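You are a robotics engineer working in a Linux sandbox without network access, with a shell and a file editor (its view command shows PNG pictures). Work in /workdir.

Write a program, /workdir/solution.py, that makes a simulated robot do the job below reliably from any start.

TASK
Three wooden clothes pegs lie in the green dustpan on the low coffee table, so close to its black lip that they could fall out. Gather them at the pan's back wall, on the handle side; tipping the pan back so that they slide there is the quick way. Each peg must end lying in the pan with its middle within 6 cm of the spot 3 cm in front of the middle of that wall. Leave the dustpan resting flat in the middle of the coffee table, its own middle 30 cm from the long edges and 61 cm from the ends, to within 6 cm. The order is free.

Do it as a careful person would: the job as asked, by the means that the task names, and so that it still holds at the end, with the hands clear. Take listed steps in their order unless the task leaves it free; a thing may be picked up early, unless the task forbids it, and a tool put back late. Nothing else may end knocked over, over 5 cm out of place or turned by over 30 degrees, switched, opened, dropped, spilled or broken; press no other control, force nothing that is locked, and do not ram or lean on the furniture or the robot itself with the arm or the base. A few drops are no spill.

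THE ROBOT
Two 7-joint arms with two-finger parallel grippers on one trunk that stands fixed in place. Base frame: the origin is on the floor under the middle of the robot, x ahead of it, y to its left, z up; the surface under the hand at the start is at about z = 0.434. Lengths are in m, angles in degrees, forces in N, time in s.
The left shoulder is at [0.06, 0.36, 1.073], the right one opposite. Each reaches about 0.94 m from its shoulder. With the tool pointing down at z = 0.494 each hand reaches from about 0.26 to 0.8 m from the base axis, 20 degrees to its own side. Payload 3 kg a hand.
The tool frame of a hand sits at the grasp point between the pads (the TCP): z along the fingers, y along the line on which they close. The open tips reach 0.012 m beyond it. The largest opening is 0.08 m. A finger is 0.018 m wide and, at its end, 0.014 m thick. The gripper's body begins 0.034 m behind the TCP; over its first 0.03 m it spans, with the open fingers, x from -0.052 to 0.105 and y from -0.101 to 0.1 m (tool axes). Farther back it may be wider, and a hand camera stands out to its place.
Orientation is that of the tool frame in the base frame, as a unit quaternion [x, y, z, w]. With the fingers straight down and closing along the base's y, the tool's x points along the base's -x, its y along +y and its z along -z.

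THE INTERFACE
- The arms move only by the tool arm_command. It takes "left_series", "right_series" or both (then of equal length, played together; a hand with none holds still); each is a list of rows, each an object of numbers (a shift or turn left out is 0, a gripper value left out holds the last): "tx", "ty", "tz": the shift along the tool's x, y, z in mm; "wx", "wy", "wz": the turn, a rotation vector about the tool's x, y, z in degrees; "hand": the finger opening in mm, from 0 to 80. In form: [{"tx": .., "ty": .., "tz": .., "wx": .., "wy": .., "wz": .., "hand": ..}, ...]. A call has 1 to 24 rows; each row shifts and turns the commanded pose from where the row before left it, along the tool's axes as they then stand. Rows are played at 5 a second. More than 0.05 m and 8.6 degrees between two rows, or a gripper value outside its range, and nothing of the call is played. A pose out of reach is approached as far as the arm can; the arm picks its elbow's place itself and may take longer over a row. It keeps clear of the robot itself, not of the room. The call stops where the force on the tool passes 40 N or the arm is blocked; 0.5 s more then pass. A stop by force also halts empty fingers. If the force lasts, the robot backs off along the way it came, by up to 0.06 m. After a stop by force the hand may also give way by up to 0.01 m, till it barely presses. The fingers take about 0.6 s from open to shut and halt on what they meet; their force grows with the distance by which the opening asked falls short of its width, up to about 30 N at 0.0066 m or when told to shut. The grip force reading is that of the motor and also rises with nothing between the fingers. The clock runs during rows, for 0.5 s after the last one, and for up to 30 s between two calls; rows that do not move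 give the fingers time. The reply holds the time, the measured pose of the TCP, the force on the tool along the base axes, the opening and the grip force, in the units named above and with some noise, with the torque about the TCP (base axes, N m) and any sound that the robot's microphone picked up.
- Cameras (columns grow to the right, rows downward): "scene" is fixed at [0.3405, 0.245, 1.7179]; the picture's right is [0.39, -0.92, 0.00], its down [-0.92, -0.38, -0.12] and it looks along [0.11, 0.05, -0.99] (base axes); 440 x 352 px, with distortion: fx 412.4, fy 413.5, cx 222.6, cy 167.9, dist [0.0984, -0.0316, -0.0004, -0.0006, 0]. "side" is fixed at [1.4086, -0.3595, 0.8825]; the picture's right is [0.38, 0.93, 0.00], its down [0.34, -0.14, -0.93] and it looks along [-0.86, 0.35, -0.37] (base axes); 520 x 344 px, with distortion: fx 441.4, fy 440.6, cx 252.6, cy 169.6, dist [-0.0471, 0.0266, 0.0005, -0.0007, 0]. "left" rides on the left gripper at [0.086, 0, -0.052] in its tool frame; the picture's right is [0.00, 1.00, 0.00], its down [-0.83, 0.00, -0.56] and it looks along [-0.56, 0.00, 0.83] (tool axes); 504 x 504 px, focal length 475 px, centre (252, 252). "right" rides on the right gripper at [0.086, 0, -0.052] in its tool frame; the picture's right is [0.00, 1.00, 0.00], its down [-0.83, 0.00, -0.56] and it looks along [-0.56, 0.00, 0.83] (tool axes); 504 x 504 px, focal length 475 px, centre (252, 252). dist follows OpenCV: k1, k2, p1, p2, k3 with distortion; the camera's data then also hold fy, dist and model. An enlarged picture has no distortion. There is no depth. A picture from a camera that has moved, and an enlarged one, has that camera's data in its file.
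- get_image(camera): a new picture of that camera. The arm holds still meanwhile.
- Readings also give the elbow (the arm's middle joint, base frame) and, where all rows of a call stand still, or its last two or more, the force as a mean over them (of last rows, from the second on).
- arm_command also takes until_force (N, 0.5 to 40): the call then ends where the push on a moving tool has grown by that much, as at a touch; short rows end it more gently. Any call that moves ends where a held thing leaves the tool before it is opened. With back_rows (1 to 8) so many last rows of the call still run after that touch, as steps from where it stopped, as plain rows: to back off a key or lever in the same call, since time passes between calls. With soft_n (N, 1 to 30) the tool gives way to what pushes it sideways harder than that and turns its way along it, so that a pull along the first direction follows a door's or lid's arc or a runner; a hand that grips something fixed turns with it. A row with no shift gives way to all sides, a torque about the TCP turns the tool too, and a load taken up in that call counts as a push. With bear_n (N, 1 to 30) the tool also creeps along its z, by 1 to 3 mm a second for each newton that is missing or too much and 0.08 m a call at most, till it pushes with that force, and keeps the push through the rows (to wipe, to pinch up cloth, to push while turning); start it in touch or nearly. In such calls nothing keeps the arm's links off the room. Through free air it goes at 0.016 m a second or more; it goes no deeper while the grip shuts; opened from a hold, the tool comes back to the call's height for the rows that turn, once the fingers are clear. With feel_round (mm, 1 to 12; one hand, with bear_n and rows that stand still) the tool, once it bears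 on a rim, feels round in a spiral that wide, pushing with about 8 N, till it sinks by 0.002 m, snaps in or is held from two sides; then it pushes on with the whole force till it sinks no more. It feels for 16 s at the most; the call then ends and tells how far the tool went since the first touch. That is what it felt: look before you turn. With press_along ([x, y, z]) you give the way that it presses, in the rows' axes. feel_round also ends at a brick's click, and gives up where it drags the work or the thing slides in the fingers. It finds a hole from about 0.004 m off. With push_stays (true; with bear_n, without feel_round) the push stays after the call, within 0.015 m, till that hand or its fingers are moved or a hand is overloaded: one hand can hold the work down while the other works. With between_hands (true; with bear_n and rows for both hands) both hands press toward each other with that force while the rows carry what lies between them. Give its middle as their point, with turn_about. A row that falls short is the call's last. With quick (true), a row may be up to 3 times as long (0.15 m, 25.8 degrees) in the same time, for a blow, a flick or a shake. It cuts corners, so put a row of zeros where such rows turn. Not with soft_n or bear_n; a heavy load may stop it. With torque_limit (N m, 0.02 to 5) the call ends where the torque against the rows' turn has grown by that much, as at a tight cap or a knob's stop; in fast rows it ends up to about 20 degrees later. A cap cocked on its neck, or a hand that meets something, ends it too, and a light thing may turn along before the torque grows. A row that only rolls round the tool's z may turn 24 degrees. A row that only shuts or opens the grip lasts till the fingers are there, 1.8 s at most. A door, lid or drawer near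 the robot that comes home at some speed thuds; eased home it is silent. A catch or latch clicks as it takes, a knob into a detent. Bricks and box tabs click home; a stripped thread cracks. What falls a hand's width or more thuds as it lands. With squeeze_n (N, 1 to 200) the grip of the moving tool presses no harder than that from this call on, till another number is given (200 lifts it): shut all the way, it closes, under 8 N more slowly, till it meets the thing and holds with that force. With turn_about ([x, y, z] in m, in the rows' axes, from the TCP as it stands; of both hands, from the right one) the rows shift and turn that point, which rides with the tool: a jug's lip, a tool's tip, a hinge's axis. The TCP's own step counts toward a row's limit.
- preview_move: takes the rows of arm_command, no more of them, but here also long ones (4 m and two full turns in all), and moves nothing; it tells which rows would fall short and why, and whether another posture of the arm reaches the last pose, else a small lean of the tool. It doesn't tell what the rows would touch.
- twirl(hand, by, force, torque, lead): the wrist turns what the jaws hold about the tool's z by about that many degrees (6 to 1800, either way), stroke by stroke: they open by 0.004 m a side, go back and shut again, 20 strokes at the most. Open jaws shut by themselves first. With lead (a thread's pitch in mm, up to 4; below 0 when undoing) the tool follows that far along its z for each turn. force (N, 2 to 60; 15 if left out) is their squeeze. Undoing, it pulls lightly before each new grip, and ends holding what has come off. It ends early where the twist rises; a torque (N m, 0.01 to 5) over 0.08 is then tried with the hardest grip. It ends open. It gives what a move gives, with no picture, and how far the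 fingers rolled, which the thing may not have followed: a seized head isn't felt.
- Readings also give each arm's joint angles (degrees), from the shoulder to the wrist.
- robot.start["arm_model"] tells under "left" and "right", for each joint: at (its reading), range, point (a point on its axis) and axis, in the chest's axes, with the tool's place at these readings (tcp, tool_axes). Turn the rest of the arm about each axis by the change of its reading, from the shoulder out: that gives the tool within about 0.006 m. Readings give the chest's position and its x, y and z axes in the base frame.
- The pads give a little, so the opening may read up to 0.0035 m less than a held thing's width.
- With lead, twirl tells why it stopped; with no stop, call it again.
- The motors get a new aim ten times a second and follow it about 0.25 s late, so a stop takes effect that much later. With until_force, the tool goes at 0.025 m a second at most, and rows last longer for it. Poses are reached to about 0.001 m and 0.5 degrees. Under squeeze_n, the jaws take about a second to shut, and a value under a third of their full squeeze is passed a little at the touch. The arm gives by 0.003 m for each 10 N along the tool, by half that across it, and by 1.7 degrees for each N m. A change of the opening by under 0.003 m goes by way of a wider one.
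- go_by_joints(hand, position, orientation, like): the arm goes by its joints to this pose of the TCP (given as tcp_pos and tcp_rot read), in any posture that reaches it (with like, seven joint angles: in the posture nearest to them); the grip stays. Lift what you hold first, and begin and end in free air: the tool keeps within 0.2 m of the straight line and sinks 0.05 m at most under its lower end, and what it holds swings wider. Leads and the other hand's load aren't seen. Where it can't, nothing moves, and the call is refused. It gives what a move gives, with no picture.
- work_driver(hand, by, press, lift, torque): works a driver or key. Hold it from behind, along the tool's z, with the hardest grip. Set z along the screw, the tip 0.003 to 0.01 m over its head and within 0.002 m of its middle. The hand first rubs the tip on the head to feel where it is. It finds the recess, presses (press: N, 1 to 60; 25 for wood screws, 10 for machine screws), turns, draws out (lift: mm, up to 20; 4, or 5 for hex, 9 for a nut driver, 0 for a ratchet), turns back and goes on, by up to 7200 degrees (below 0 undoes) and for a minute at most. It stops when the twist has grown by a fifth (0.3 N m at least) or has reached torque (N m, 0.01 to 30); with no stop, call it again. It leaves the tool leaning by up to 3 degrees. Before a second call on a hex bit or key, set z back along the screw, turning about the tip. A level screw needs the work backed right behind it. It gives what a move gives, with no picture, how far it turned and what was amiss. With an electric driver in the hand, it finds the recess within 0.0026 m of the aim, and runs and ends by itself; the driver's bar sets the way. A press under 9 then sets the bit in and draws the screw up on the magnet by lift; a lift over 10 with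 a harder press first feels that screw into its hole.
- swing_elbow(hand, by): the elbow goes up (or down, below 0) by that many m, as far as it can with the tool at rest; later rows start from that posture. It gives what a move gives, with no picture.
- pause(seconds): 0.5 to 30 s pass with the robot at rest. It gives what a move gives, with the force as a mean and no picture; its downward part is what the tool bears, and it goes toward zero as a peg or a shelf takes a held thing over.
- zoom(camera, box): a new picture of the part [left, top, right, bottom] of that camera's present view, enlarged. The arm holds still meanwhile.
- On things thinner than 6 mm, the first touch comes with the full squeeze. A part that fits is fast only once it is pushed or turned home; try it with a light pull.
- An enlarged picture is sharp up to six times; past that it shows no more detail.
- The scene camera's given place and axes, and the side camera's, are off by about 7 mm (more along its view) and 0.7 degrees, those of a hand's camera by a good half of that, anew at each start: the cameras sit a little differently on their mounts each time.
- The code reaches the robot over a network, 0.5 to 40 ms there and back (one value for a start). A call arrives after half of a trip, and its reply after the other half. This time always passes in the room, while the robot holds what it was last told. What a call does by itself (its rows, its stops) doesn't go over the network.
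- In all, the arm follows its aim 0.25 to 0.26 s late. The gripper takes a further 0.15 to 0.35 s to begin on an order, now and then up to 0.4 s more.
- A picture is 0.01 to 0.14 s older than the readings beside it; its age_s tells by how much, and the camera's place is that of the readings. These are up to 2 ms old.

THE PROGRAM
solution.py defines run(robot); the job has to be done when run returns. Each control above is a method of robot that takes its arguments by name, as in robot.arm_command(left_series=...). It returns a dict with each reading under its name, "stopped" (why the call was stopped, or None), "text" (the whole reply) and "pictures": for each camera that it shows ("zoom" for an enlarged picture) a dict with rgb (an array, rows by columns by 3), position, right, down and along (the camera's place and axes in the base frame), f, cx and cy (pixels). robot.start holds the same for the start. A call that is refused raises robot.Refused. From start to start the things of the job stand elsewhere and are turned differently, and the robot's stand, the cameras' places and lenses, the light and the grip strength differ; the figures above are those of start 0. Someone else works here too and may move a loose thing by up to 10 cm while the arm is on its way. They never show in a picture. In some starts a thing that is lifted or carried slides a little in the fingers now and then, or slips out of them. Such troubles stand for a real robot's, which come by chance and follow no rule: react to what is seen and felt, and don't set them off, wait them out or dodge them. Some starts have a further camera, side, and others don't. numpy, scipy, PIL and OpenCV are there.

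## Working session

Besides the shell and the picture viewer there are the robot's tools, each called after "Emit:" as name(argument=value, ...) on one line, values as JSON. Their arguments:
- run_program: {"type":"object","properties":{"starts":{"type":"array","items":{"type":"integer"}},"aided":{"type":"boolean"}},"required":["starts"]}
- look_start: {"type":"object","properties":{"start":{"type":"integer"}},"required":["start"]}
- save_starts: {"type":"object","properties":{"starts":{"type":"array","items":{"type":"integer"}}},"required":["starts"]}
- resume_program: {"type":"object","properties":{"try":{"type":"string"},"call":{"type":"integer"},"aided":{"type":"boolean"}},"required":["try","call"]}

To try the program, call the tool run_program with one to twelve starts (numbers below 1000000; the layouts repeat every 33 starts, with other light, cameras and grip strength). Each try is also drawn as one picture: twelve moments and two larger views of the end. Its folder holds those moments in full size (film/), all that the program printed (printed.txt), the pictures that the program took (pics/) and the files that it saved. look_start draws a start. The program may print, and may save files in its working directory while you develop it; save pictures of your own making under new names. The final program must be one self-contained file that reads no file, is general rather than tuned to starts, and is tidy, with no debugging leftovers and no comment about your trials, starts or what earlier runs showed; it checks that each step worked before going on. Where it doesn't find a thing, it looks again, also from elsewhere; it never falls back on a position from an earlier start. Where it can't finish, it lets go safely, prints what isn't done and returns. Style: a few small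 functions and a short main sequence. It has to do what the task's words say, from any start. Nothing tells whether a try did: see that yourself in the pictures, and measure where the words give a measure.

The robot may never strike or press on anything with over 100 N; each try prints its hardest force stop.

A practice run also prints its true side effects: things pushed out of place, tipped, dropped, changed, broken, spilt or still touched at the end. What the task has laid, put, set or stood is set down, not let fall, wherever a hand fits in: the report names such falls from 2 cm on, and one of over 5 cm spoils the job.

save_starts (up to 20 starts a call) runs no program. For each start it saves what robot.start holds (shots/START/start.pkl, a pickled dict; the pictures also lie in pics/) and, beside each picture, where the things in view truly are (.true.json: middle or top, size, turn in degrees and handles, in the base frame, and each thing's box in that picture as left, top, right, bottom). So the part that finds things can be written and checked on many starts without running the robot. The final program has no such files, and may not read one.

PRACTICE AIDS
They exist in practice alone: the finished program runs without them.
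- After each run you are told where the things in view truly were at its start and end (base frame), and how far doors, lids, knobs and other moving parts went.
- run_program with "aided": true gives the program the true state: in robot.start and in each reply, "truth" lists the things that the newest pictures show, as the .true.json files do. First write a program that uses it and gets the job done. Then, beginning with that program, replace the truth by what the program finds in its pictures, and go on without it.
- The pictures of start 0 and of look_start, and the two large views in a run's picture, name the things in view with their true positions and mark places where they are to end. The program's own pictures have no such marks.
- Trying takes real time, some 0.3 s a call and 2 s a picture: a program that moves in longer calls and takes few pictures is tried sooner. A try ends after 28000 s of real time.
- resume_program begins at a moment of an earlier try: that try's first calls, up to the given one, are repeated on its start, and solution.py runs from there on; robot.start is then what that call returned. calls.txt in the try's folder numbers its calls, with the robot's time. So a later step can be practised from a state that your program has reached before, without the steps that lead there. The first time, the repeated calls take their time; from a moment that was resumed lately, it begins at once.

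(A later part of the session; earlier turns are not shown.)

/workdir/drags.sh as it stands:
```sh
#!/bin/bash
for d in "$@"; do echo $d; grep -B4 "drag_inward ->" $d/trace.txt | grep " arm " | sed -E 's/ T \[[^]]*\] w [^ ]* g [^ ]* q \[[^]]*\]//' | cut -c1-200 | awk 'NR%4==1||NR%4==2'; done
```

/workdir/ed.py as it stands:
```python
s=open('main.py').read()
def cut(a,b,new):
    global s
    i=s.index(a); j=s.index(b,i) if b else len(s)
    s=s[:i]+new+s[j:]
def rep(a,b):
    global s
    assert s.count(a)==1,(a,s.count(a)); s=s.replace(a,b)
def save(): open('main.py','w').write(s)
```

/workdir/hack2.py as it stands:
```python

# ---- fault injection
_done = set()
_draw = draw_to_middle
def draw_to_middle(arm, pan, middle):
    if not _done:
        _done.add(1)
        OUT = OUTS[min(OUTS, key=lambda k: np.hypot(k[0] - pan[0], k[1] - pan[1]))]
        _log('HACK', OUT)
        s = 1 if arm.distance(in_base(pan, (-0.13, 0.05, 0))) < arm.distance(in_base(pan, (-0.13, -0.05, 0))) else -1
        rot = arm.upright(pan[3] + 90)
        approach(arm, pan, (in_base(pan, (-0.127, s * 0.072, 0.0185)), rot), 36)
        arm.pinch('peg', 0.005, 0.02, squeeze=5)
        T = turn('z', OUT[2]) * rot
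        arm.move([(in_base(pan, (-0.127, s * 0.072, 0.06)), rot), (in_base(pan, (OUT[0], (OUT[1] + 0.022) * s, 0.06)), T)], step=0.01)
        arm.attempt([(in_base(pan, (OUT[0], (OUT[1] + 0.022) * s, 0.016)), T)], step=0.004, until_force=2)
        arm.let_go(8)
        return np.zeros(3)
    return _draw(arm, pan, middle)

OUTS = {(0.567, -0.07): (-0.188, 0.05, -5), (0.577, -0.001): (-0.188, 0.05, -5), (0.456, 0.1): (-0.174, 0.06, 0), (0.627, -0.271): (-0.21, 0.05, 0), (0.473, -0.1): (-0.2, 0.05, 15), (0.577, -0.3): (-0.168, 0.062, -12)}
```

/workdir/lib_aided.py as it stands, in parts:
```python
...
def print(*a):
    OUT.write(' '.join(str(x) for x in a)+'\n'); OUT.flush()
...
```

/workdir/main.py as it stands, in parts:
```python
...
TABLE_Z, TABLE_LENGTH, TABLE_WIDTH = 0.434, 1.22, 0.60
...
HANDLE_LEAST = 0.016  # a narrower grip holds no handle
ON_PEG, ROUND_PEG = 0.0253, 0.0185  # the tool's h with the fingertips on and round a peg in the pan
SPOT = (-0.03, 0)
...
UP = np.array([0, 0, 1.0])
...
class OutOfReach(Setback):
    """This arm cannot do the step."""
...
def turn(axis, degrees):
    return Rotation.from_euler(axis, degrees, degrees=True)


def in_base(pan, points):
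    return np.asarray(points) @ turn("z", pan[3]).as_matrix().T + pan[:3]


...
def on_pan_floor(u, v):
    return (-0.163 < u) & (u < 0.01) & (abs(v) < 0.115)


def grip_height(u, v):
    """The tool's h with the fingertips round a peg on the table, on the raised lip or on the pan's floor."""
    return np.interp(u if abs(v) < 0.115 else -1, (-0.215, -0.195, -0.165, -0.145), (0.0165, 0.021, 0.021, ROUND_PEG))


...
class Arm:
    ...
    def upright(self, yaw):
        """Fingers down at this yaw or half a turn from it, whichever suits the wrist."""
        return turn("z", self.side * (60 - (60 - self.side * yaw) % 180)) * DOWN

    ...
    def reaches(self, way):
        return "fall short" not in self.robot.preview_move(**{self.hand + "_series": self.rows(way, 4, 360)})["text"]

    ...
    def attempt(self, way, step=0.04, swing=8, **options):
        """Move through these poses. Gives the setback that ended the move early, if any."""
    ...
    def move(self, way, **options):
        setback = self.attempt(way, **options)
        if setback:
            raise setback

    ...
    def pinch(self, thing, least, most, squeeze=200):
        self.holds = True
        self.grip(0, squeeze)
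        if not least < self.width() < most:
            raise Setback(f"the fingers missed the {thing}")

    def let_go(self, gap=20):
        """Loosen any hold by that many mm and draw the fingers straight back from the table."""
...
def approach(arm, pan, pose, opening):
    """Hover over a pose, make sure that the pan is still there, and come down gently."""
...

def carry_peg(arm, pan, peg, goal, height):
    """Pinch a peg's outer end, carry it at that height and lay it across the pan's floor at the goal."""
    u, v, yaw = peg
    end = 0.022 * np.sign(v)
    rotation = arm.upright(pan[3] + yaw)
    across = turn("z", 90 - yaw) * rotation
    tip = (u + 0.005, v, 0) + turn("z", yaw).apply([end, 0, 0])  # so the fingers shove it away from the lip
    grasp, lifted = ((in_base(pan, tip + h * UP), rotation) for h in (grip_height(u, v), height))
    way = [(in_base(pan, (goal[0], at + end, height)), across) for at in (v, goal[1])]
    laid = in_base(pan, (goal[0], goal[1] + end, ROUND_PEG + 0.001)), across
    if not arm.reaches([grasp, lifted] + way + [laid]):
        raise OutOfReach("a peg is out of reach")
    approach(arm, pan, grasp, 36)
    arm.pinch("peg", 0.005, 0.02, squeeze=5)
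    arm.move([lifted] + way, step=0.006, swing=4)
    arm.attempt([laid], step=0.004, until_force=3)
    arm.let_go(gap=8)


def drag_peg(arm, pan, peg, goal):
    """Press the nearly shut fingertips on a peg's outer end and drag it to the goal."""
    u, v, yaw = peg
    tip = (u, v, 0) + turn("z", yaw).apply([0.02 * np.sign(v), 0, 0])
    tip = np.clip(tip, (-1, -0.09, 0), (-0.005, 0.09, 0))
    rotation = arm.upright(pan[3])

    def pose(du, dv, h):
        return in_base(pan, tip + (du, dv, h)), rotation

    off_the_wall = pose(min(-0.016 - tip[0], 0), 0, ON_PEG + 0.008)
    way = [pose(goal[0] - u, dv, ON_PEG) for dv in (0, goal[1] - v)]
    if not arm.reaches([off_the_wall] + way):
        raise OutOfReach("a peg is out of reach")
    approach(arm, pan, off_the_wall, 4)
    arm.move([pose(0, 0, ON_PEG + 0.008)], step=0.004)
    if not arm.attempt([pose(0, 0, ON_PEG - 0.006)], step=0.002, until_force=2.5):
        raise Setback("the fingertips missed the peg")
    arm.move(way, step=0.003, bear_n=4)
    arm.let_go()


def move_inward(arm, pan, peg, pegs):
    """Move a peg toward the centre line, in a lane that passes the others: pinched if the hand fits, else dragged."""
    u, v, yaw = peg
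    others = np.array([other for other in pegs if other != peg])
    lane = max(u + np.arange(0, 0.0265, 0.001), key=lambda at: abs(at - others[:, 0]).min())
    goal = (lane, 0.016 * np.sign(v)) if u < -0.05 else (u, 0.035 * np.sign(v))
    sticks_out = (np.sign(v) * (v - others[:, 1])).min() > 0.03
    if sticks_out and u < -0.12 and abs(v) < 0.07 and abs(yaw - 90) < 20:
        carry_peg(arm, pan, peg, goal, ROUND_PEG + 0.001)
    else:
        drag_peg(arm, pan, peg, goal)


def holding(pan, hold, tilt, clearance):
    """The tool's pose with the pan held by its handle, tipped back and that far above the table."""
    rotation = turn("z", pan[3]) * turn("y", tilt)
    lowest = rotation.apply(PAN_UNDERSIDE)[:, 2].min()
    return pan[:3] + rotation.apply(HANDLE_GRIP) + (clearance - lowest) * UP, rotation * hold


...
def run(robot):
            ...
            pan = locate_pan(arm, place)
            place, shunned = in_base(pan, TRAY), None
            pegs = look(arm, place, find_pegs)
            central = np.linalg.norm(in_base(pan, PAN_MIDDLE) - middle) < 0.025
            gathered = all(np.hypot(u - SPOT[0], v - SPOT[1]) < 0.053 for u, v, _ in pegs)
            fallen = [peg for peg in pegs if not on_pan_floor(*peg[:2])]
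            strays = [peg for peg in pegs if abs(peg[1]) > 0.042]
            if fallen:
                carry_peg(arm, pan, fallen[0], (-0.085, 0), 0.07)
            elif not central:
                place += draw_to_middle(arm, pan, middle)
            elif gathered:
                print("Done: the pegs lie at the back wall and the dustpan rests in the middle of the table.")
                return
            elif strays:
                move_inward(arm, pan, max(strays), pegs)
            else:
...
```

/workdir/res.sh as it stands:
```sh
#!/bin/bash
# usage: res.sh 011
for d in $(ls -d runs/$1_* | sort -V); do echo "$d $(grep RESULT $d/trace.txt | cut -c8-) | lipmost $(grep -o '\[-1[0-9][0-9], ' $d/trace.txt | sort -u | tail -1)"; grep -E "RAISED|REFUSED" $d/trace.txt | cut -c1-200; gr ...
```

Emit:
run_program(starts=[35,104,122,42,105,123], aided=true)

```text
start 35: the program ran to its end; ended at 189 s after 105 calls; force stops 0; side effects: none; picture: runs/036_start35/film.png
truly, at the start (base frame, m): clothes peg middle [0.51, -0.198, 0.443], turned 133.0 degrees; dustpan top [0.513, -0.124, 0.439], turned -135.0 degrees; clothes peg middle [0.459, -0.165, 0.443], turned 135.0 degrees; clothes peg middle [0.439, -0.126, 0.443], turned 137.0 degrees; dustpan middle [0.539, -0.097, 0.466], turned -135.0 degrees; coffee table top [0.429, 0.134, 0.434], turned 132.0 degrees
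truly, at the end (base frame, m): clothes peg middle [0.461, 0.145, 0.442], turned 135.0 degrees; dustpan top [0.402, 0.117, 0.439], turned -135.0 degrees; clothes peg middle [0.429, 0.16, 0.442], turned 126.0 degrees; clothes peg middle [0.446, 0.177, 0.442], turned 135.0 degrees; dustpan middle [0.429, 0.144, 0.466], turned -135.0 degrees; coffee table top [0.429, 0.134, 0.434], turned 132.0 degrees
Done: the pegs lie at the back wall and the dustpan rests in the middle of the table.

start 104: the program ran to its end; ended at 190 s after 104 calls; force stops 0; side effects: none; picture: runs/036_start104/film.png
truly, at the start (base frame, m): clothes peg middle [0.446, -0.051, 0.443], turned 88.0 degrees; dustpan top [0.5, -0.001, 0.439], turned -180.0 degrees; clothes peg middle [0.433, 0.008, 0.443], turned 90.0 degrees; clothes peg middle [0.446, 0.049, 0.443], turned 92.0 degrees; dustpan middle [0.538, -0.001, 0.466], turned -180.0 degrees; coffee table top [0.448, 0.191, 0.434], turned 87.0 degrees
truly, at the end (base frame, m): clothes peg middle [0.496, 0.179, 0.442], turned 91.0 degrees; dustpan top [0.422, 0.18, 0.439], turned -179.0 degrees; clothes peg middle [0.472, 0.187, 0.442], turned 90.0 degrees; clothes peg middle [0.484, 0.197, 0.442], turned 90.0 degrees; dustpan middle [0.46, 0.18, 0.466], turned -179.0 degrees; coffee table top [0.448, 0.191, 0.434], turned 87.0 degrees
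Done: the pegs lie at the back wall and the dustpan rests in the middle of the table.

start 122: the program ran to its end; ended at 212 s after 112 calls; force stops 0; side effects: none; picture: runs/036_start122/film.png
truly, at the start (base frame, m): clothes peg middle [0.587, 0.15, 0.443], turned -92.0 degrees; dustpan top [0.533, 0.1, 0.439], turned 0.0 degrees; clothes peg middle [0.6, 0.091, 0.443], turned -90.0 degrees; clothes peg middle [0.587, 0.05, 0.443], turned -88.0 degrees; dustpan middle [0.495, 0.1, 0.466], turned 0.0 degrees; coffee table top [0.452, -0.141, 0.434], turned -93.0 degrees
truly, at the end (base frame, m): clothes peg middle [0.411, -0.147, 0.442], turned -90.0 degrees; dustpan top [0.485, -0.143, 0.439], turned 1.0 degrees; clothes peg middle [0.436, -0.153, 0.442], turned -90.0 degrees; clothes peg middle [0.424, -0.158, 0.442], turned -90.0 degrees; dustpan middle [0.447, -0.144, 0.466], turned 1.0 degrees; coffee table top [0.452, -0.141, 0.434], turned -93.0 degrees
Done: the pegs lie at the back wall and the dustpan rests in the middle of the table.

start 42: the program ran to its end; ended at 193 s after 105 calls; force stops 0; side effects: none; picture: runs/036_start42/film.png
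truly, at the start (base frame, m): clothes peg middle [0.496, -0.321, 0.443], turned 88.0 degrees; dustpan top [0.55, -0.271, 0.439], turned 180.0 degrees; clothes peg middle [0.483, -0.262, 0.443], turned 90.0 degrees; clothes peg middle [0.496, -0.221, 0.443], turned 92.0 degrees; dustpan middle [0.588, -0.271, 0.466], turned 180.0 degrees; coffee table top [0.498, 0.091, 0.434], turned 87.0 degrees
truly, at the end (base frame, m): clothes peg middle [0.545, 0.089, 0.442], turned 91.0 degrees; dustpan top [0.471, 0.094, 0.439], turned -179.0 degrees; clothes peg middle [0.516, 0.107, 0.442], turned 76.0 degrees; clothes peg middle [0.53, 0.116, 0.442], turned 77.0 degrees; dustpan middle [0.509, 0.095, 0.466], turned -179.0 degrees; coffee table top [0.498, 0.091, 0.434], turned 87.0 degrees
Done: the pegs lie at the back wall and the dustpan rests in the middle of the table.

start 105: the program ran to its end; ended at 194 s after 108 calls; force stops 0; side effects: none; picture: runs/036_start105/film.png
truly, at the start (base frame, m): clothes peg middle [0.342, -0.15, 0.443], turned 88.0 degrees; dustpan top [0.396, -0.1, 0.439], turned -180.0 degrees; clothes peg middle [0.329, -0.091, 0.443], turned 90.0 degrees; clothes peg middle [0.342, -0.05, 0.443], turned 92.0 degrees; dustpan middle [0.434, -0.1, 0.466], turned -180.0 degrees; coffee table top [0.448, 0.141, 0.434], turned 87.0 degrees
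truly, at the end (base frame, m): clothes peg middle [0.489, 0.127, 0.442], turned 90.0 degrees; dustpan top [0.415, 0.134, 0.439], turned -179.0 degrees; clothes peg middle [0.46, 0.144, 0.442], turned 77.0 degrees; clothes peg middle [0.475, 0.155, 0.442], turned 77.0 degrees; dustpan middle [0.453, 0.135, 0.466], turned -179.0 degrees; coffee table top [0.448, 0.141, 0.434], turned 87.0 degrees
Looking again: a move fell short
Done: the pegs lie at the back wall and the dustpan rests in the middle of the table.

start 123: the program ran to its end; ended at 215 s after 121 calls; force stops 0; side effects: none; picture: runs/036_start123/film.png
truly, at the start (base frame, m): clothes peg middle [0.446, -0.35, 0.443], turned 88.0 degrees; dustpan top [0.5, -0.3, 0.439], turned -180.0 degrees; clothes peg middle [0.433, -0.291, 0.443], turned 90.0 degrees; clothes peg middle [0.446, -0.25, 0.443], turned 92.0 degrees; dustpan middle [0.538, -0.3, 0.466], turned -180.0 degrees; coffee table top [0.448, 0.091, 0.434], turned 87.0 degrees
truly, at the end (base frame, m): clothes peg middle [0.486, 0.068, 0.442], turned 104.0 degrees; dustpan top [0.422, 0.089, 0.439], turned -178.0 degrees; clothes peg middle [0.471, 0.115, 0.442], turned 70.0 degrees; clothes peg middle [0.496, 0.112, 0.442], turned 91.0 degrees; dustpan middle [0.46, 0.09, 0.466], turned -178.0 degrees; coffee table top [0.448, 0.091, 0.434], turned 87.0 degrees
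Done: the pegs lie at the back wall and the dustpan rests in the middle of the table.
```

```bash
cd /workdir && ./res.sh 036 | cut -c1-130 | uniq -c; for d in runs/036_*; do echo == $d; grep -E "HACK|RAISED|find_pegs ->|carry_peg|drag_peg|tip_back" $d/trace.txt | sed -E 's/([0-9]\.[0-9]{3})[0-9]*/\1/g' | cut -c1-110 | sed -n 2,5p; done
```

```text
      1 runs/036_start35 t 189.1 calls 105 pan off 10 tilt 0 yaw 45.0 pegs [26, 12, 29] table [0.429, 0.134, 0.434] | lipmost [-192, 
      1 runs/036_start42 t 193.2 calls 105 pan off 12 tilt 0 yaw 1.0 pegs [28, 12, 24] table [0.498, 0.091, 0.434] | lipmost [-153, 
      1 runs/036_start104 t 190.2 calls 104 pan off 16 tilt 0 yaw 1.0 pegs [27, 7, 23] table [0.448, 0.191, 0.434] | lipmost [-186, 
      1 runs/036_start105 t 194.3 calls 108 pan off 8 tilt 0 yaw 1.0 pegs [28, 9, 24] table [0.448, 0.141, 0.434] | lipmost [-193, 
      1 runs/036_start122 t 211.8 calls 112 pan off 6 tilt 0 yaw -179.0 pegs [27, 9, 20] table [0.452, -0.141, 0.434] | lipmost [-175, 
      1 runs/036_start123 t 215.2 calls 121 pan off 12 tilt 0 yaw 2.0 pegs [28, 25, 35] table [0.448, 0.091, 0.434] | lipmost [-162, 
== runs/036_start104
HACK (-0.188, 0.05, -5)
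    find_pegs -> [((-0.145), (0.010), 90), ((-0.131), (0.052), 90), ((-0.187), (-0.049), 85)] 1.6
    carry_peg -> None 0.2
    find_pegs -> [((-0.085), (9.714e-17), 90), ((-0.131), (0.052), 90), ((-0.145), (0.010), 90)] 1.7
== runs/036_start105
HACK (-0.2, 0.05, 15)
    find_pegs -> [((-0.193), (-0.049), 85), ((-0.131), (0.052), 90), ((-0.145), (0.010), 90)] 1.6
    carry_peg -> None 0.2
    find_pegs -> [((-0.131), (0.050), 90), ((-0.085), (9.714e-17), 90), ((-0.145), (0.010), 90)] 2.0
== runs/036_start122
HACK (-0.174, 0.06, 0)
    find_pegs -> [((-0.145), (0.010), 90), ((-0.131), (0.052), 90), ((-0.175), (-0.059), 90)] 2.2
    carry_peg -> None 0.2
    find_pegs -> [((-0.131), (0.052), 90), ((-0.085), (0.002), 90), ((-0.145), (0.010), 90)] 2.0
== runs/036_start123
HACK (-0.168, 0.062, -12)
    find_pegs -> [((-0.131), (0.052), 90), ((-0.157), (-0.057), 80), ((-0.145), (0.012), 90)] 1.6
    find_pegs -> [((-0.131), (0.052), 90), ((-0.157), (-0.059), 80), ((-0.145), (0.010), 90)] 2.0
    carry_peg -> None 0.1
== runs/036_start35
HACK (-0.188, 0.05, -5)
    find_pegs -> [((-0.131), (-0.047), 90), ((-0.145), (0.010), 90), ((-0.191), (0.050), 85)] 1.8
    carry_peg -> None 0.1
    find_pegs -> [((-0.145), (0.010), 90), ((-0.087), (0.002), 90), ((-0.131), (-0.047), 90)] 1.6
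== runs/036_start42
HACK (-0.21, 0.05, 0)
    find_pegs -> [((-0.213), (-0.049), 90), ((-0.145), (0.010), 90), ((-0.131), (0.052), 90)] 2.4
    carry_peg -> None 0.1
    find_pegs -> [((-0.131), (0.052), 90), ((-0.087), (0.004), 90), ((-0.145), (0.012), 90)] 2.0
```

```bash
cd /workdir && f() { sed -E 's/ T \[[^]]*\]//; s/ w [^ ]* g [^ ]*//; s/pan .*tilt 0//; s/stopped in row [0-9]* \([a-z ]*\): //' | cut -c1-200; }; sed -n '/HACK/,/find_pegs/p' runs/036_start105/trace.txt | grep -E " arm | go_" | f | head -8; echo == 123;  grep -E "RAISED|find_pegs ->|carry_peg|drag_peg|tip_back|draw_to" runs/036_start123/trace.txt | sed -E 's/([0-9]\.[0-9]{3})[0-9]*/\1/g' | cut -c1-110
```

```text
12 arm right 19.3 [0.3476, -0.1714, 0.533] F [-0.7, 0.3, -0.8] q [41, 67, -10, 135, -24, -23, -31]  [[-131, -50, 9, 88], [-144, 9, 9, 90], [-131, 50, 9, 92]] 
14 arm right 21.2 [0.3476, -0.1709, 0.5327] F [0.0, 0.3, 0.4] q [41, 67, -10, 134, -24, -23, -31]  [[-131, -50, 9, 88], [-144, 9, 9, 90], [-131, 50, 9, 92]] 
15 arm right 25.7 [0.3471, -0.1721, 0.4523] F [0.5, -0.2, -0.3] q [40, 81, -9, 121, -22, -23, -31]  [[-131, -50, 9, 88], [-144, 9, 9, 90], [-131, 50, 9, 92]] 
16 arm right 29.1 [0.3472, -0.172, 0.4524] F [0.0, -0.3, 0.1] q [40, 81, -9, 121, -22, -23, -31]  [[-126, -50, 9, 90], [-144, 9, 9, 90], [-131, 50, 9, 92]] 
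17 arm right 33.1 [0.3002, -0.1713, 0.4941] F [0.3, -0.3, -0.3] q [23, 77, 16, 131, 30, -32, -100]  [[-177, -50, 51, 100], [-144, 9, 9, 90], [-131, 50, 9, 92]]  right hand out of reach, approached as 
18 arm right 35.1 [0.3003, -0.1713, 0.4941] F [0.5, 0.4, -0.9] q [23, 77, 16, 131, 30, -31, -100]  [[-193, -51, 8, 83], [-144, 9, 9, 90], [-131, 50, 9, 92]] 
19 arm right 37.4 [0.301, -0.1736, 0.6545] F [0.3, 0.9, -1.2] q [23, 46, 20, 155, 39, -24, -99]  [[-193, -51, 8, 83], [-144, 9, 9, 90], [-131, 50, 9, 92]] 
20 go_ right 41.1 [0.5019, -0.3602, 1.0993] F [-0.4, -0.3, -0.2] q [2, 3, -2, 109, 0, 102, 0]  [[-193, -51, 8, 83], [-144, 9, 9, 90], [-131, 50, 9, 92]] 
== 123
    find_pegs -> [((-0.131), (0.052), 90), ((-0.131), (-0.047), 90), ((-0.145), (0.010), 90)] 3.3
    find_pegs -> [((-0.131), (0.052), 90), ((-0.157), (-0.057), 80), ((-0.145), (0.012), 90)] 1.6
    draw_to_middle -> array([-0.078,  0.389,  0.    ]) 0.2
    find_pegs -> [((-0.131), (0.052), 90), ((-0.157), (-0.059), 80), ((-0.145), (0.010), 90)] 2.0
    carry_peg -> None 0.1
    find_pegs -> [((-0.145), (0.010), 90), ((-0.157), (-0.059), 80), ((-0.105), (0.016), 90)] 1.2
    carry_peg -> None 0.1
    find_pegs -> [((-0.105), (0.016), 90), ((-0.133), (-0.017), 90), ((-0.149), (0.052), 100)] 1.4
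    carry_peg -> None 0.1
    find_pegs -> [((-0.133), (-0.017), 90), ((-0.151), (0.022), 90), ((-0.103), (0.016), 90)] 1.6
    tip_back -> None 0.1
    find_pegs -> [((-0.013), (-0.021), 105), ((-0.005), (0.024), 90), ((-0.027), (0.026), 70)] 1.8
```

View /workdir/runs/034_start142/film.png

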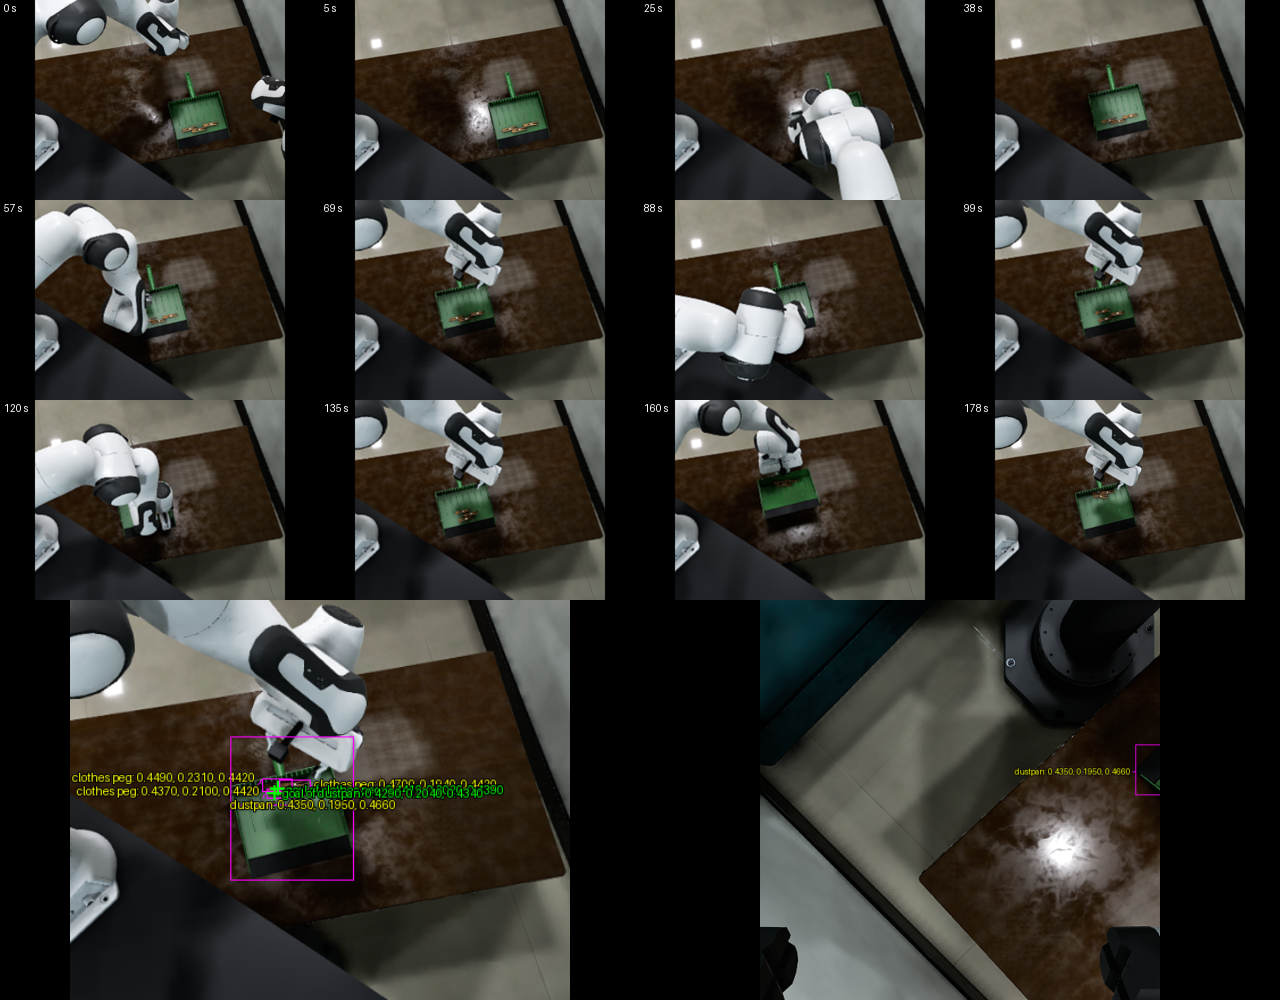

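```bash
cd /workdir && python3 - <<'EOF'
exec(open('ed.py').read())
cut("def carry_peg(", "def drag_peg(", '''def carry_peg(arm, pan, peg, goal):
    """Pinch a peg's outer end, lift it just enough and lay it across the pan's floor at the goal."""
    u, v, yaw = peg
    end = 0.022 * np.sign(v)
    rotation = arm.upright(pan[3] + yaw)
    across = turn("z", 90 - yaw) * rotation
    tip = (u + 0.005, v, 0) + turn("z", yaw).apply([end, 0, 0])  # so the fingers shove it away from the lip
    height = ROUND_PEG + (0 if on_pan_floor(u, v) else 0.02 if abs(v) < 0.075 else 0.05)  # over the lip or a wall
    grasp, lifted = ((in_base(pan, tip + h * UP), rotation) for h in (grip_height(u, v), height))
    way = [lifted] + [(in_base(pan, (goal[0], at + end, height)), across) for at in (v, goal[1])]
    if not arm.reaches([grasp] + way):
        raise OutOfReach("a peg is out of reach")
    approach(arm, pan, grasp, 36)
    arm.pinch("peg", 0.005, 0.02, squeeze=5)
    try:
        arm.move(way, step=0.006, swing=4)
    finally:
        position, rotation = arm.aim
        arm.attempt([(np.r_[position[:2], TABLE_Z + ROUND_PEG], rotation)], step=0.004, until_force=3)
        arm.let_go(gap=8)


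''')
cut("def move_inward(", "def holding(", '''def move_inward(arm, pan, peg, pegs):
    """Bring a peg near the centre line, in a lane between the others: pinched where the hand fits, else dragged."""
    u, v, yaw = peg
    others = np.array([other for other in pegs if other != peg])
    lanes = (u if on_pan_floor(u, v) else -0.11) + np.arange(0, 0.0265, 0.001)
    lane = max(lanes, key=lambda at: abs(at - others[:, 0]).min())
    goal = (lane, 0.016 * np.sign(v)) if lanes[0] < -0.05 else (u, 0.035 * np.sign(v))
    sticks_out = (np.sign(v) * (v - others[:, 1])).min() > 0.03
    hand_fits = sticks_out and u < -0.12 and abs(v) < 0.07 and abs(yaw - 90) < 20
    if hand_fits or not on_pan_floor(u, v):
        carry_peg(arm, pan, peg, goal)
    else:
        drag_peg(arm, pan, peg, goal)


''')
rep("carry_peg(arm, pan, fallen[0], (-0.085, 0), 0.07)", "move_inward(arm, pan, fallen[0], pegs)")
rep("ON_PEG, ROUND_PEG = 0.0253, 0.0185  # the tool's h with the fingertips on and round a peg in the pan", "ON_PEG, ROUND_PEG = 0.0253, 0.0195  # the tool's h with the fingertips on a peg in the pan, and carrying it there")
rep("(0.0165, 0.021, 0.021, ROUND_PEG))", "(0.0165, 0.021, 0.021, 0.0185))")
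s = s.replace("ROUND_PEG", "WITH_PEG")
save()
EOF
cat main.py wrap.py hack2.py > solution.py; awk 'length > 120 {print FILENAME": "FNR": "length}' main.py; python3 -m pyflakes main.py 2>&1 | head
```

```text
python3.13: No module named pyflakes
```

Emit:
run_program(starts=[35,104,122,42], aided=true)

```text
start 35: the program ran to its end; ended at 185 s after 105 calls; force stops 0; side effects: none; picture: runs/037_start35/film.png
truly, at the start (base frame, m): clothes peg middle [0.51, -0.198, 0.443], turned 133.0 degrees; dustpan top [0.513, -0.124, 0.439], turned -135.0 degrees; clothes peg middle [0.459, -0.165, 0.443], turned 135.0 degrees; clothes peg middle [0.439, -0.126, 0.443], turned 137.0 degrees; dustpan middle [0.539, -0.097, 0.466], turned -135.0 degrees; coffee table top [0.429, 0.134, 0.434], turned 132.0 degrees
truly, at the end (base frame, m): clothes peg middle [0.457, 0.149, 0.442], turned 135.0 degrees; dustpan top [0.401, 0.118, 0.439], turned -135.0 degrees; clothes peg middle [0.43, 0.159, 0.442], turned 132.0 degrees; clothes peg middle [0.442, 0.182, 0.442], turned 135.0 degrees; dustpan middle [0.428, 0.145, 0.466], turned -135.0 degrees; coffee table top [0.429, 0.134, 0.434], turned 132.0 degrees
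Done: the pegs lie at the back wall and the dustpan rests in the middle of the table.

start 104: the program ran to its end; ended at 187 s after 104 calls; force stops 0; side effects: none; picture: runs/037_start104/film.png
truly, at the start (base frame, m): clothes peg middle [0.446, -0.051, 0.443], turned 88.0 degrees; dustpan top [0.5, -0.001, 0.439], turned -180.0 degrees; clothes peg middle [0.433, 0.008, 0.443], turned 90.0 degrees; clothes peg middle [0.446, 0.049, 0.443], turned 92.0 degrees; dustpan middle [0.538, -0.001, 0.466], turned -180.0 degrees; coffee table top [0.448, 0.191, 0.434], turned 87.0 degrees
truly, at the end (base frame, m): clothes peg middle [0.496, 0.164, 0.442], turned 91.0 degrees; dustpan top [0.422, 0.18, 0.439], turned -179.0 degrees; clothes peg middle [0.471, 0.19, 0.442], turned 82.0 degrees; clothes peg middle [0.484, 0.198, 0.442], turned 83.0 degrees; dustpan middle [0.46, 0.181, 0.466], turned -179.0 degrees; coffee table top [0.448, 0.191, 0.434], turned 87.0 degrees
Done: the pegs lie at the back wall and the dustpan rests in the middle of the table.

start 122: the program ran to its end; ended at 193 s after 108 calls; force stops 0; side effects: none; picture: runs/037_start122/film.png
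truly, at the start (base frame, m): clothes peg middle [0.587, 0.15, 0.443], turned -92.0 degrees; dustpan top [0.533, 0.1, 0.439], turned 0.0 degrees; clothes peg middle [0.6, 0.091, 0.443], turned -90.0 degrees; clothes peg middle [0.587, 0.05, 0.443], turned -88.0 degrees; dustpan middle [0.495, 0.1, 0.466], turned 0.0 degrees; coffee table top [0.452, -0.141, 0.434], turned -93.0 degrees
truly, at the end (base frame, m): clothes peg middle [0.414, -0.129, 0.442], turned -90.0 degrees; dustpan top [0.488, -0.145, 0.439], turned 0.0 degrees; clothes peg middle [0.44, -0.134, 0.442], turned -90.0 degrees; clothes peg middle [0.426, -0.17, 0.442], turned -94.0 degrees; dustpan middle [0.45, -0.145, 0.466], turned 0.0 degrees; coffee table top [0.452, -0.141, 0.434], turned -93.0 degrees
Looking again: stopped in row 10 (left hand): the held thing left the tool; the commanded pose is now the measured one
Done: the pegs lie at the back wall and the dustpan rests in the middle of the table.

start 42: the program ran to its end; ended at 189 s after 105 calls; force stops 0; side effects: none; picture: runs/037_start42/film.png
truly, at the start (base frame, m): clothes peg middle [0.496, -0.321, 0.443], turned 88.0 degrees; dustpan top [0.55, -0.271, 0.439], turned 180.0 degrees; clothes peg middle [0.483, -0.262, 0.443], turned 90.0 degrees; clothes peg middle [0.496, -0.221, 0.443], turned 92.0 degrees; dustpan middle [0.588, -0.271, 0.466], turned 180.0 degrees; coffee table top [0.498, 0.091, 0.434], turned 87.0 degrees
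truly, at the end (base frame, m): clothes peg middle [0.545, 0.079, 0.442], turned 89.0 degrees; dustpan top [0.471, 0.095, 0.439], turned 179.0 degrees; clothes peg middle [0.516, 0.097, 0.442], turned 76.0 degrees; clothes peg middle [0.535, 0.122, 0.442], turned 76.0 degrees; dustpan middle [0.509, 0.094, 0.466], turned 179.0 degrees; coffee table top [0.498, 0.091, 0.434], turned 87.0 degrees
Done: the pegs lie at the back wall and the dustpan rests in the middle of the table.
```

```bash
cd /workdir && ./res.sh 037 | cut -c1-130 | uniq -c; for d in runs/037_*; do echo == $d; grep -E "HACK|RAISED|find_pegs ->|carry_peg|drag_peg|tip_back" $d/trace.txt | sed -E 's/([0-9]\.[0-9]{3})[0-9]*/\1/g' | cut -c1-110 | sed -n '3,$p' | grep -v "carry_peg ->" | head -5; done
```

```text
      1 runs/037_start35 t 185.1 calls 105 pan off 11 tilt 0 yaw 45.0 pegs [23, 9, 32] table [0.429, 0.134, 0.434] | lipmost [-191, 
      1 runs/037_start42 t 188.9 calls 105 pan off 11 tilt 0 yaw -1.0 pegs [31, 4, 33] table [0.498, 0.091, 0.434] | lipmost [-146, 
      1 runs/037_start104 t 186.9 calls 104 pan off 16 tilt 0 yaw 1.0 pegs [32, 9, 23] table [0.448, 0.191, 0.434] | lipmost [-189, 
      1 runs/037_start122 t 193.4 calls 108 pan off 4 tilt 0 yaw -180.0 pegs [31, 11, 29] table [0.452, -0.141, 0.434] | lipmost [-145, 
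== runs/037_start104
    find_pegs -> [((-0.145), (0.010), 90), ((-0.131), (0.052), 90), ((-0.189), (-0.049), 85)] 1.8
    find_pegs -> [((-0.085), (-0.017), 90), ((-0.131), (0.052), 90), ((-0.145), (0.010), 90)] 1.4
    find_pegs -> [((-0.085), (-0.017), 90), ((-0.145), (0.010), 90), ((-0.131), (0.050), 90)] 2.0
    find_pegs -> [((-0.115), (0.014), 90), ((-0.147), (0.008), 90), ((-0.085), (-0.017), 90)] 1.8
    tip_back -> None 0.2
== runs/037_start122
    find_pegs -> [((-0.131), (0.052), 90), ((-0.145), (0.010), 90), ((-0.127), (-0.055), 90)] 1.7
    find_pegs -> [((-0.131), (0.052), 90), ((-0.145), (0.010), 90), ((-0.127), (-0.055), 90)] 1.4
    find_pegs -> [((-0.145), (0.010), 90), ((-0.101), (-0.015), 90), ((-0.131), (0.052), 90)] 1.6
    find_pegs -> [((-0.145), (-0.005), 90), ((-0.123), (0.016), 90), ((-0.101), (-0.015), 90)] 1.8
    tip_back -> None 0.2
== runs/037_start35
    find_pegs -> [((-0.145), (0.010), 90), ((-0.131), (-0.047), 90), ((-0.191), (0.050), 85)] 1.6
    find_pegs -> [((-0.145), (0.010), 90), ((-0.085), (0.016), 90), ((-0.131), (-0.047), 90)] 1.6
    find_pegs -> [((-0.145), (0.012), 90), ((-0.087), (0.016), 90), ((-0.133), (-0.047), 90)] 1.4
    find_pegs -> [((-0.087), (0.016), 90), ((-0.145), (0.010), 90), ((-0.117), (-0.017), 90)] 1.3
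    tip_back -> None 0.2
== runs/037_start42
    find_pegs -> [((-0.215), (-0.047), 90), ((-0.145), (0.012), 90), ((-0.131), (0.052), 90)] 2.1
    find_pegs -> [((-0.131), (0.052), 90), ((-0.077), (-0.009), 90), ((-0.145), (0.012), 90)] 1.6
    find_pegs -> [((-0.077), (-0.011), 90), ((-0.131), (0.052), 90), ((-0.145), (0.010), 90)] 1.9
    find_pegs -> [((-0.111), (0.016), 90), ((-0.145), (0.010), 90), ((-0.077), (-0.009), 90)] 1.9
    tip_back -> None 0.1
```

```bash
cd /workdir && sed -n 1,34p main.py && sed -n '/^def run/,$p' main.py && cp main.py solution.py && python3 - <<'EOF'
import ast,re
src=open('/workdir/solution.py').read()
t=ast.parse(src)
names=[n.name for n in ast.walk(t) if isinstance(n,(ast.FunctionDef,ast.ClassDef))]+re.findall(r'\b[A-Z][A-Z_]{2,}\b',src)
print('unused:',{n for n in names if len(re.findall(r'\b'+n+r'\b',src))<2}, '| truth' , 'truth' in src, '| open(', 'open(' in src, '| lines', src.count('\n'))
EOF
cat > measure.py <<'EOF'
import sys, numpy as np
for l in sys.stdin:
    if not l.strip(): continue
    s, *n = l.split(); n = np.array(n, float)
    pegs, pan, yaw, table = n[:6].reshape(3, 2), n[6:8], np.radians(n[8] + 180), n[9:11]
    spot = pan + 9 * np.array([np.cos(yaw), np.sin(yaw)])
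    print(s, 'pegs', np.round(np.linalg.norm(pegs - spot, axis=1)).astype(int), 'pan', round(np.linalg.norm(pan - table)))
EOF
```

```text
"""Gather the pegs at the dustpan's back wall and leave the pan in the middle of the table.

The pan is drawn to the middle by a side wall, pegs that lie far to a side are moved inward,
and the pan is tipped back by its handle. Each step follows from a fresh look.

A pan is (x, y, z, yaw) of its own frame: the origin is under the middle of the back wall,
u points along the handle, v across the pan and h up. A peg is (u, v, yaw) in that frame.
A pose is (position, rotation) of the tool.
"""
from itertools import product

import cv2
import numpy as np
from scipy.optimize import minimize
from scipy.spatial.transform import Rotation

TABLE_Z, TABLE_LENGTH, TABLE_WIDTH = 0.434, 1.22, 0.60
PEG_LENGTH, PEG_WIDTH, CELL = 0.072, 0.0135, 0.002  # pegs are sought on a grid of such cells
PAN_MIDDLE, TRAY = (-0.05, 0, 0), (-0.11, 0, 0)  # the middle with and without the handle
PAN_CORNERS = [half + [(u, -v, h) for u, v, h in half] for half in (  # of the green tray and of the handle
    [(u, 0.1225, h) for u, h in ((-0.166, 0.004), (-0.166, 0.014), (-0.045, 0.05), (0.005, 0.05), (0.005, 0))],
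    [(0, 0.01, 0.043), (0.04, 0.012, 0.047), (0.1, 0.012, 0.053), (0.132, 0.008, 0.056)])]
PAN_UNDERSIDE = [(0.003, 0, 0), (0.133, 0, 0.045)]  # what comes nearest to the table as it tips back
HANDLE_GRIP = np.array([0.016, 0, 0.034])  # here the fingers also brace the back wall
HANDLE_LEAST = 0.016  # a narrower grip holds no handle
ON_PEG, WITH_PEG = 0.0253, 0.0195  # the tool's h with the fingertips on a peg in the pan, and carrying it there
SPOT = (-0.03, 0)
TILTS = (8, 16, 21, 26, 32)

DOWN = Rotation.from_quat([0, 1, 0, 0])
CAMERA_DOWN = DOWN * Rotation.from_euler("y", 34, degrees=True)
CAMERA_IN_TOOL = (0.086, 0, -0.052)
UP = np.array([0, 0, 1.0])

def run(robot):
    arms = [Arm(robot, hand) for hand in ("left", "right")]
    arm, place, shunned, central, gathered = arms[0], None, None, False, False
    for _ in range(16):
        try:
            if place is None:
                middle, place = survey(arms)
            arm, idle = sorted(arms, key=lambda a: (a is shunned, a.distance(place)))
            idle.park()
            pan = locate_pan(arm, place)
            place, shunned = in_base(pan, TRAY), None
            pegs = look(arm, place, find_pegs)
            central = np.linalg.norm(in_base(pan, PAN_MIDDLE) - middle) < 0.025
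            gathered = all(np.hypot(u - SPOT[0], v - SPOT[1]) < 0.053 for u, v, _ in pegs)
            fallen = [peg for peg in pegs if not on_pan_floor(*peg[:2])]
            strays = [peg for peg in pegs if abs(peg[1]) > 0.042]
            if fallen:
                move_inward(arm, pan, fallen[0], pegs)
            elif not central:
                place += draw_to_middle(arm, pan, middle)
            elif gathered:
                print("Done: the pegs lie at the back wall and the dustpan rests in the middle of the table.")
                return
            elif strays:
                move_inward(arm, pan, max(strays), pegs)
            else:
                tip_back(arm, pan, middle)
        except (Setback, robot.Refused) as setback:
            print(f"Looking again: {setback}")
            arm.let_go()
            place, shunned = None, arm if isinstance(setback, OutOfReach) else None
    if not gathered:
        print("Not done: the pegs were not seen gathered at the back wall.")
    if not central:
        print("Not done: the dustpan was not seen in the middle of the table.")
unused: {'INTER_LINEAR', 'CC_STAT_AREA', 'FILLED', 'MORPH_CLOSE', 'MORPH_OPEN', 'BORDER_CONSTANT', 'MORPH_TOPHAT', 'RETR_EXTERNAL', 'run', 'CHAIN_APPROX_SIMPLE', '__init__'} | truth False | open( False | lines 559
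```

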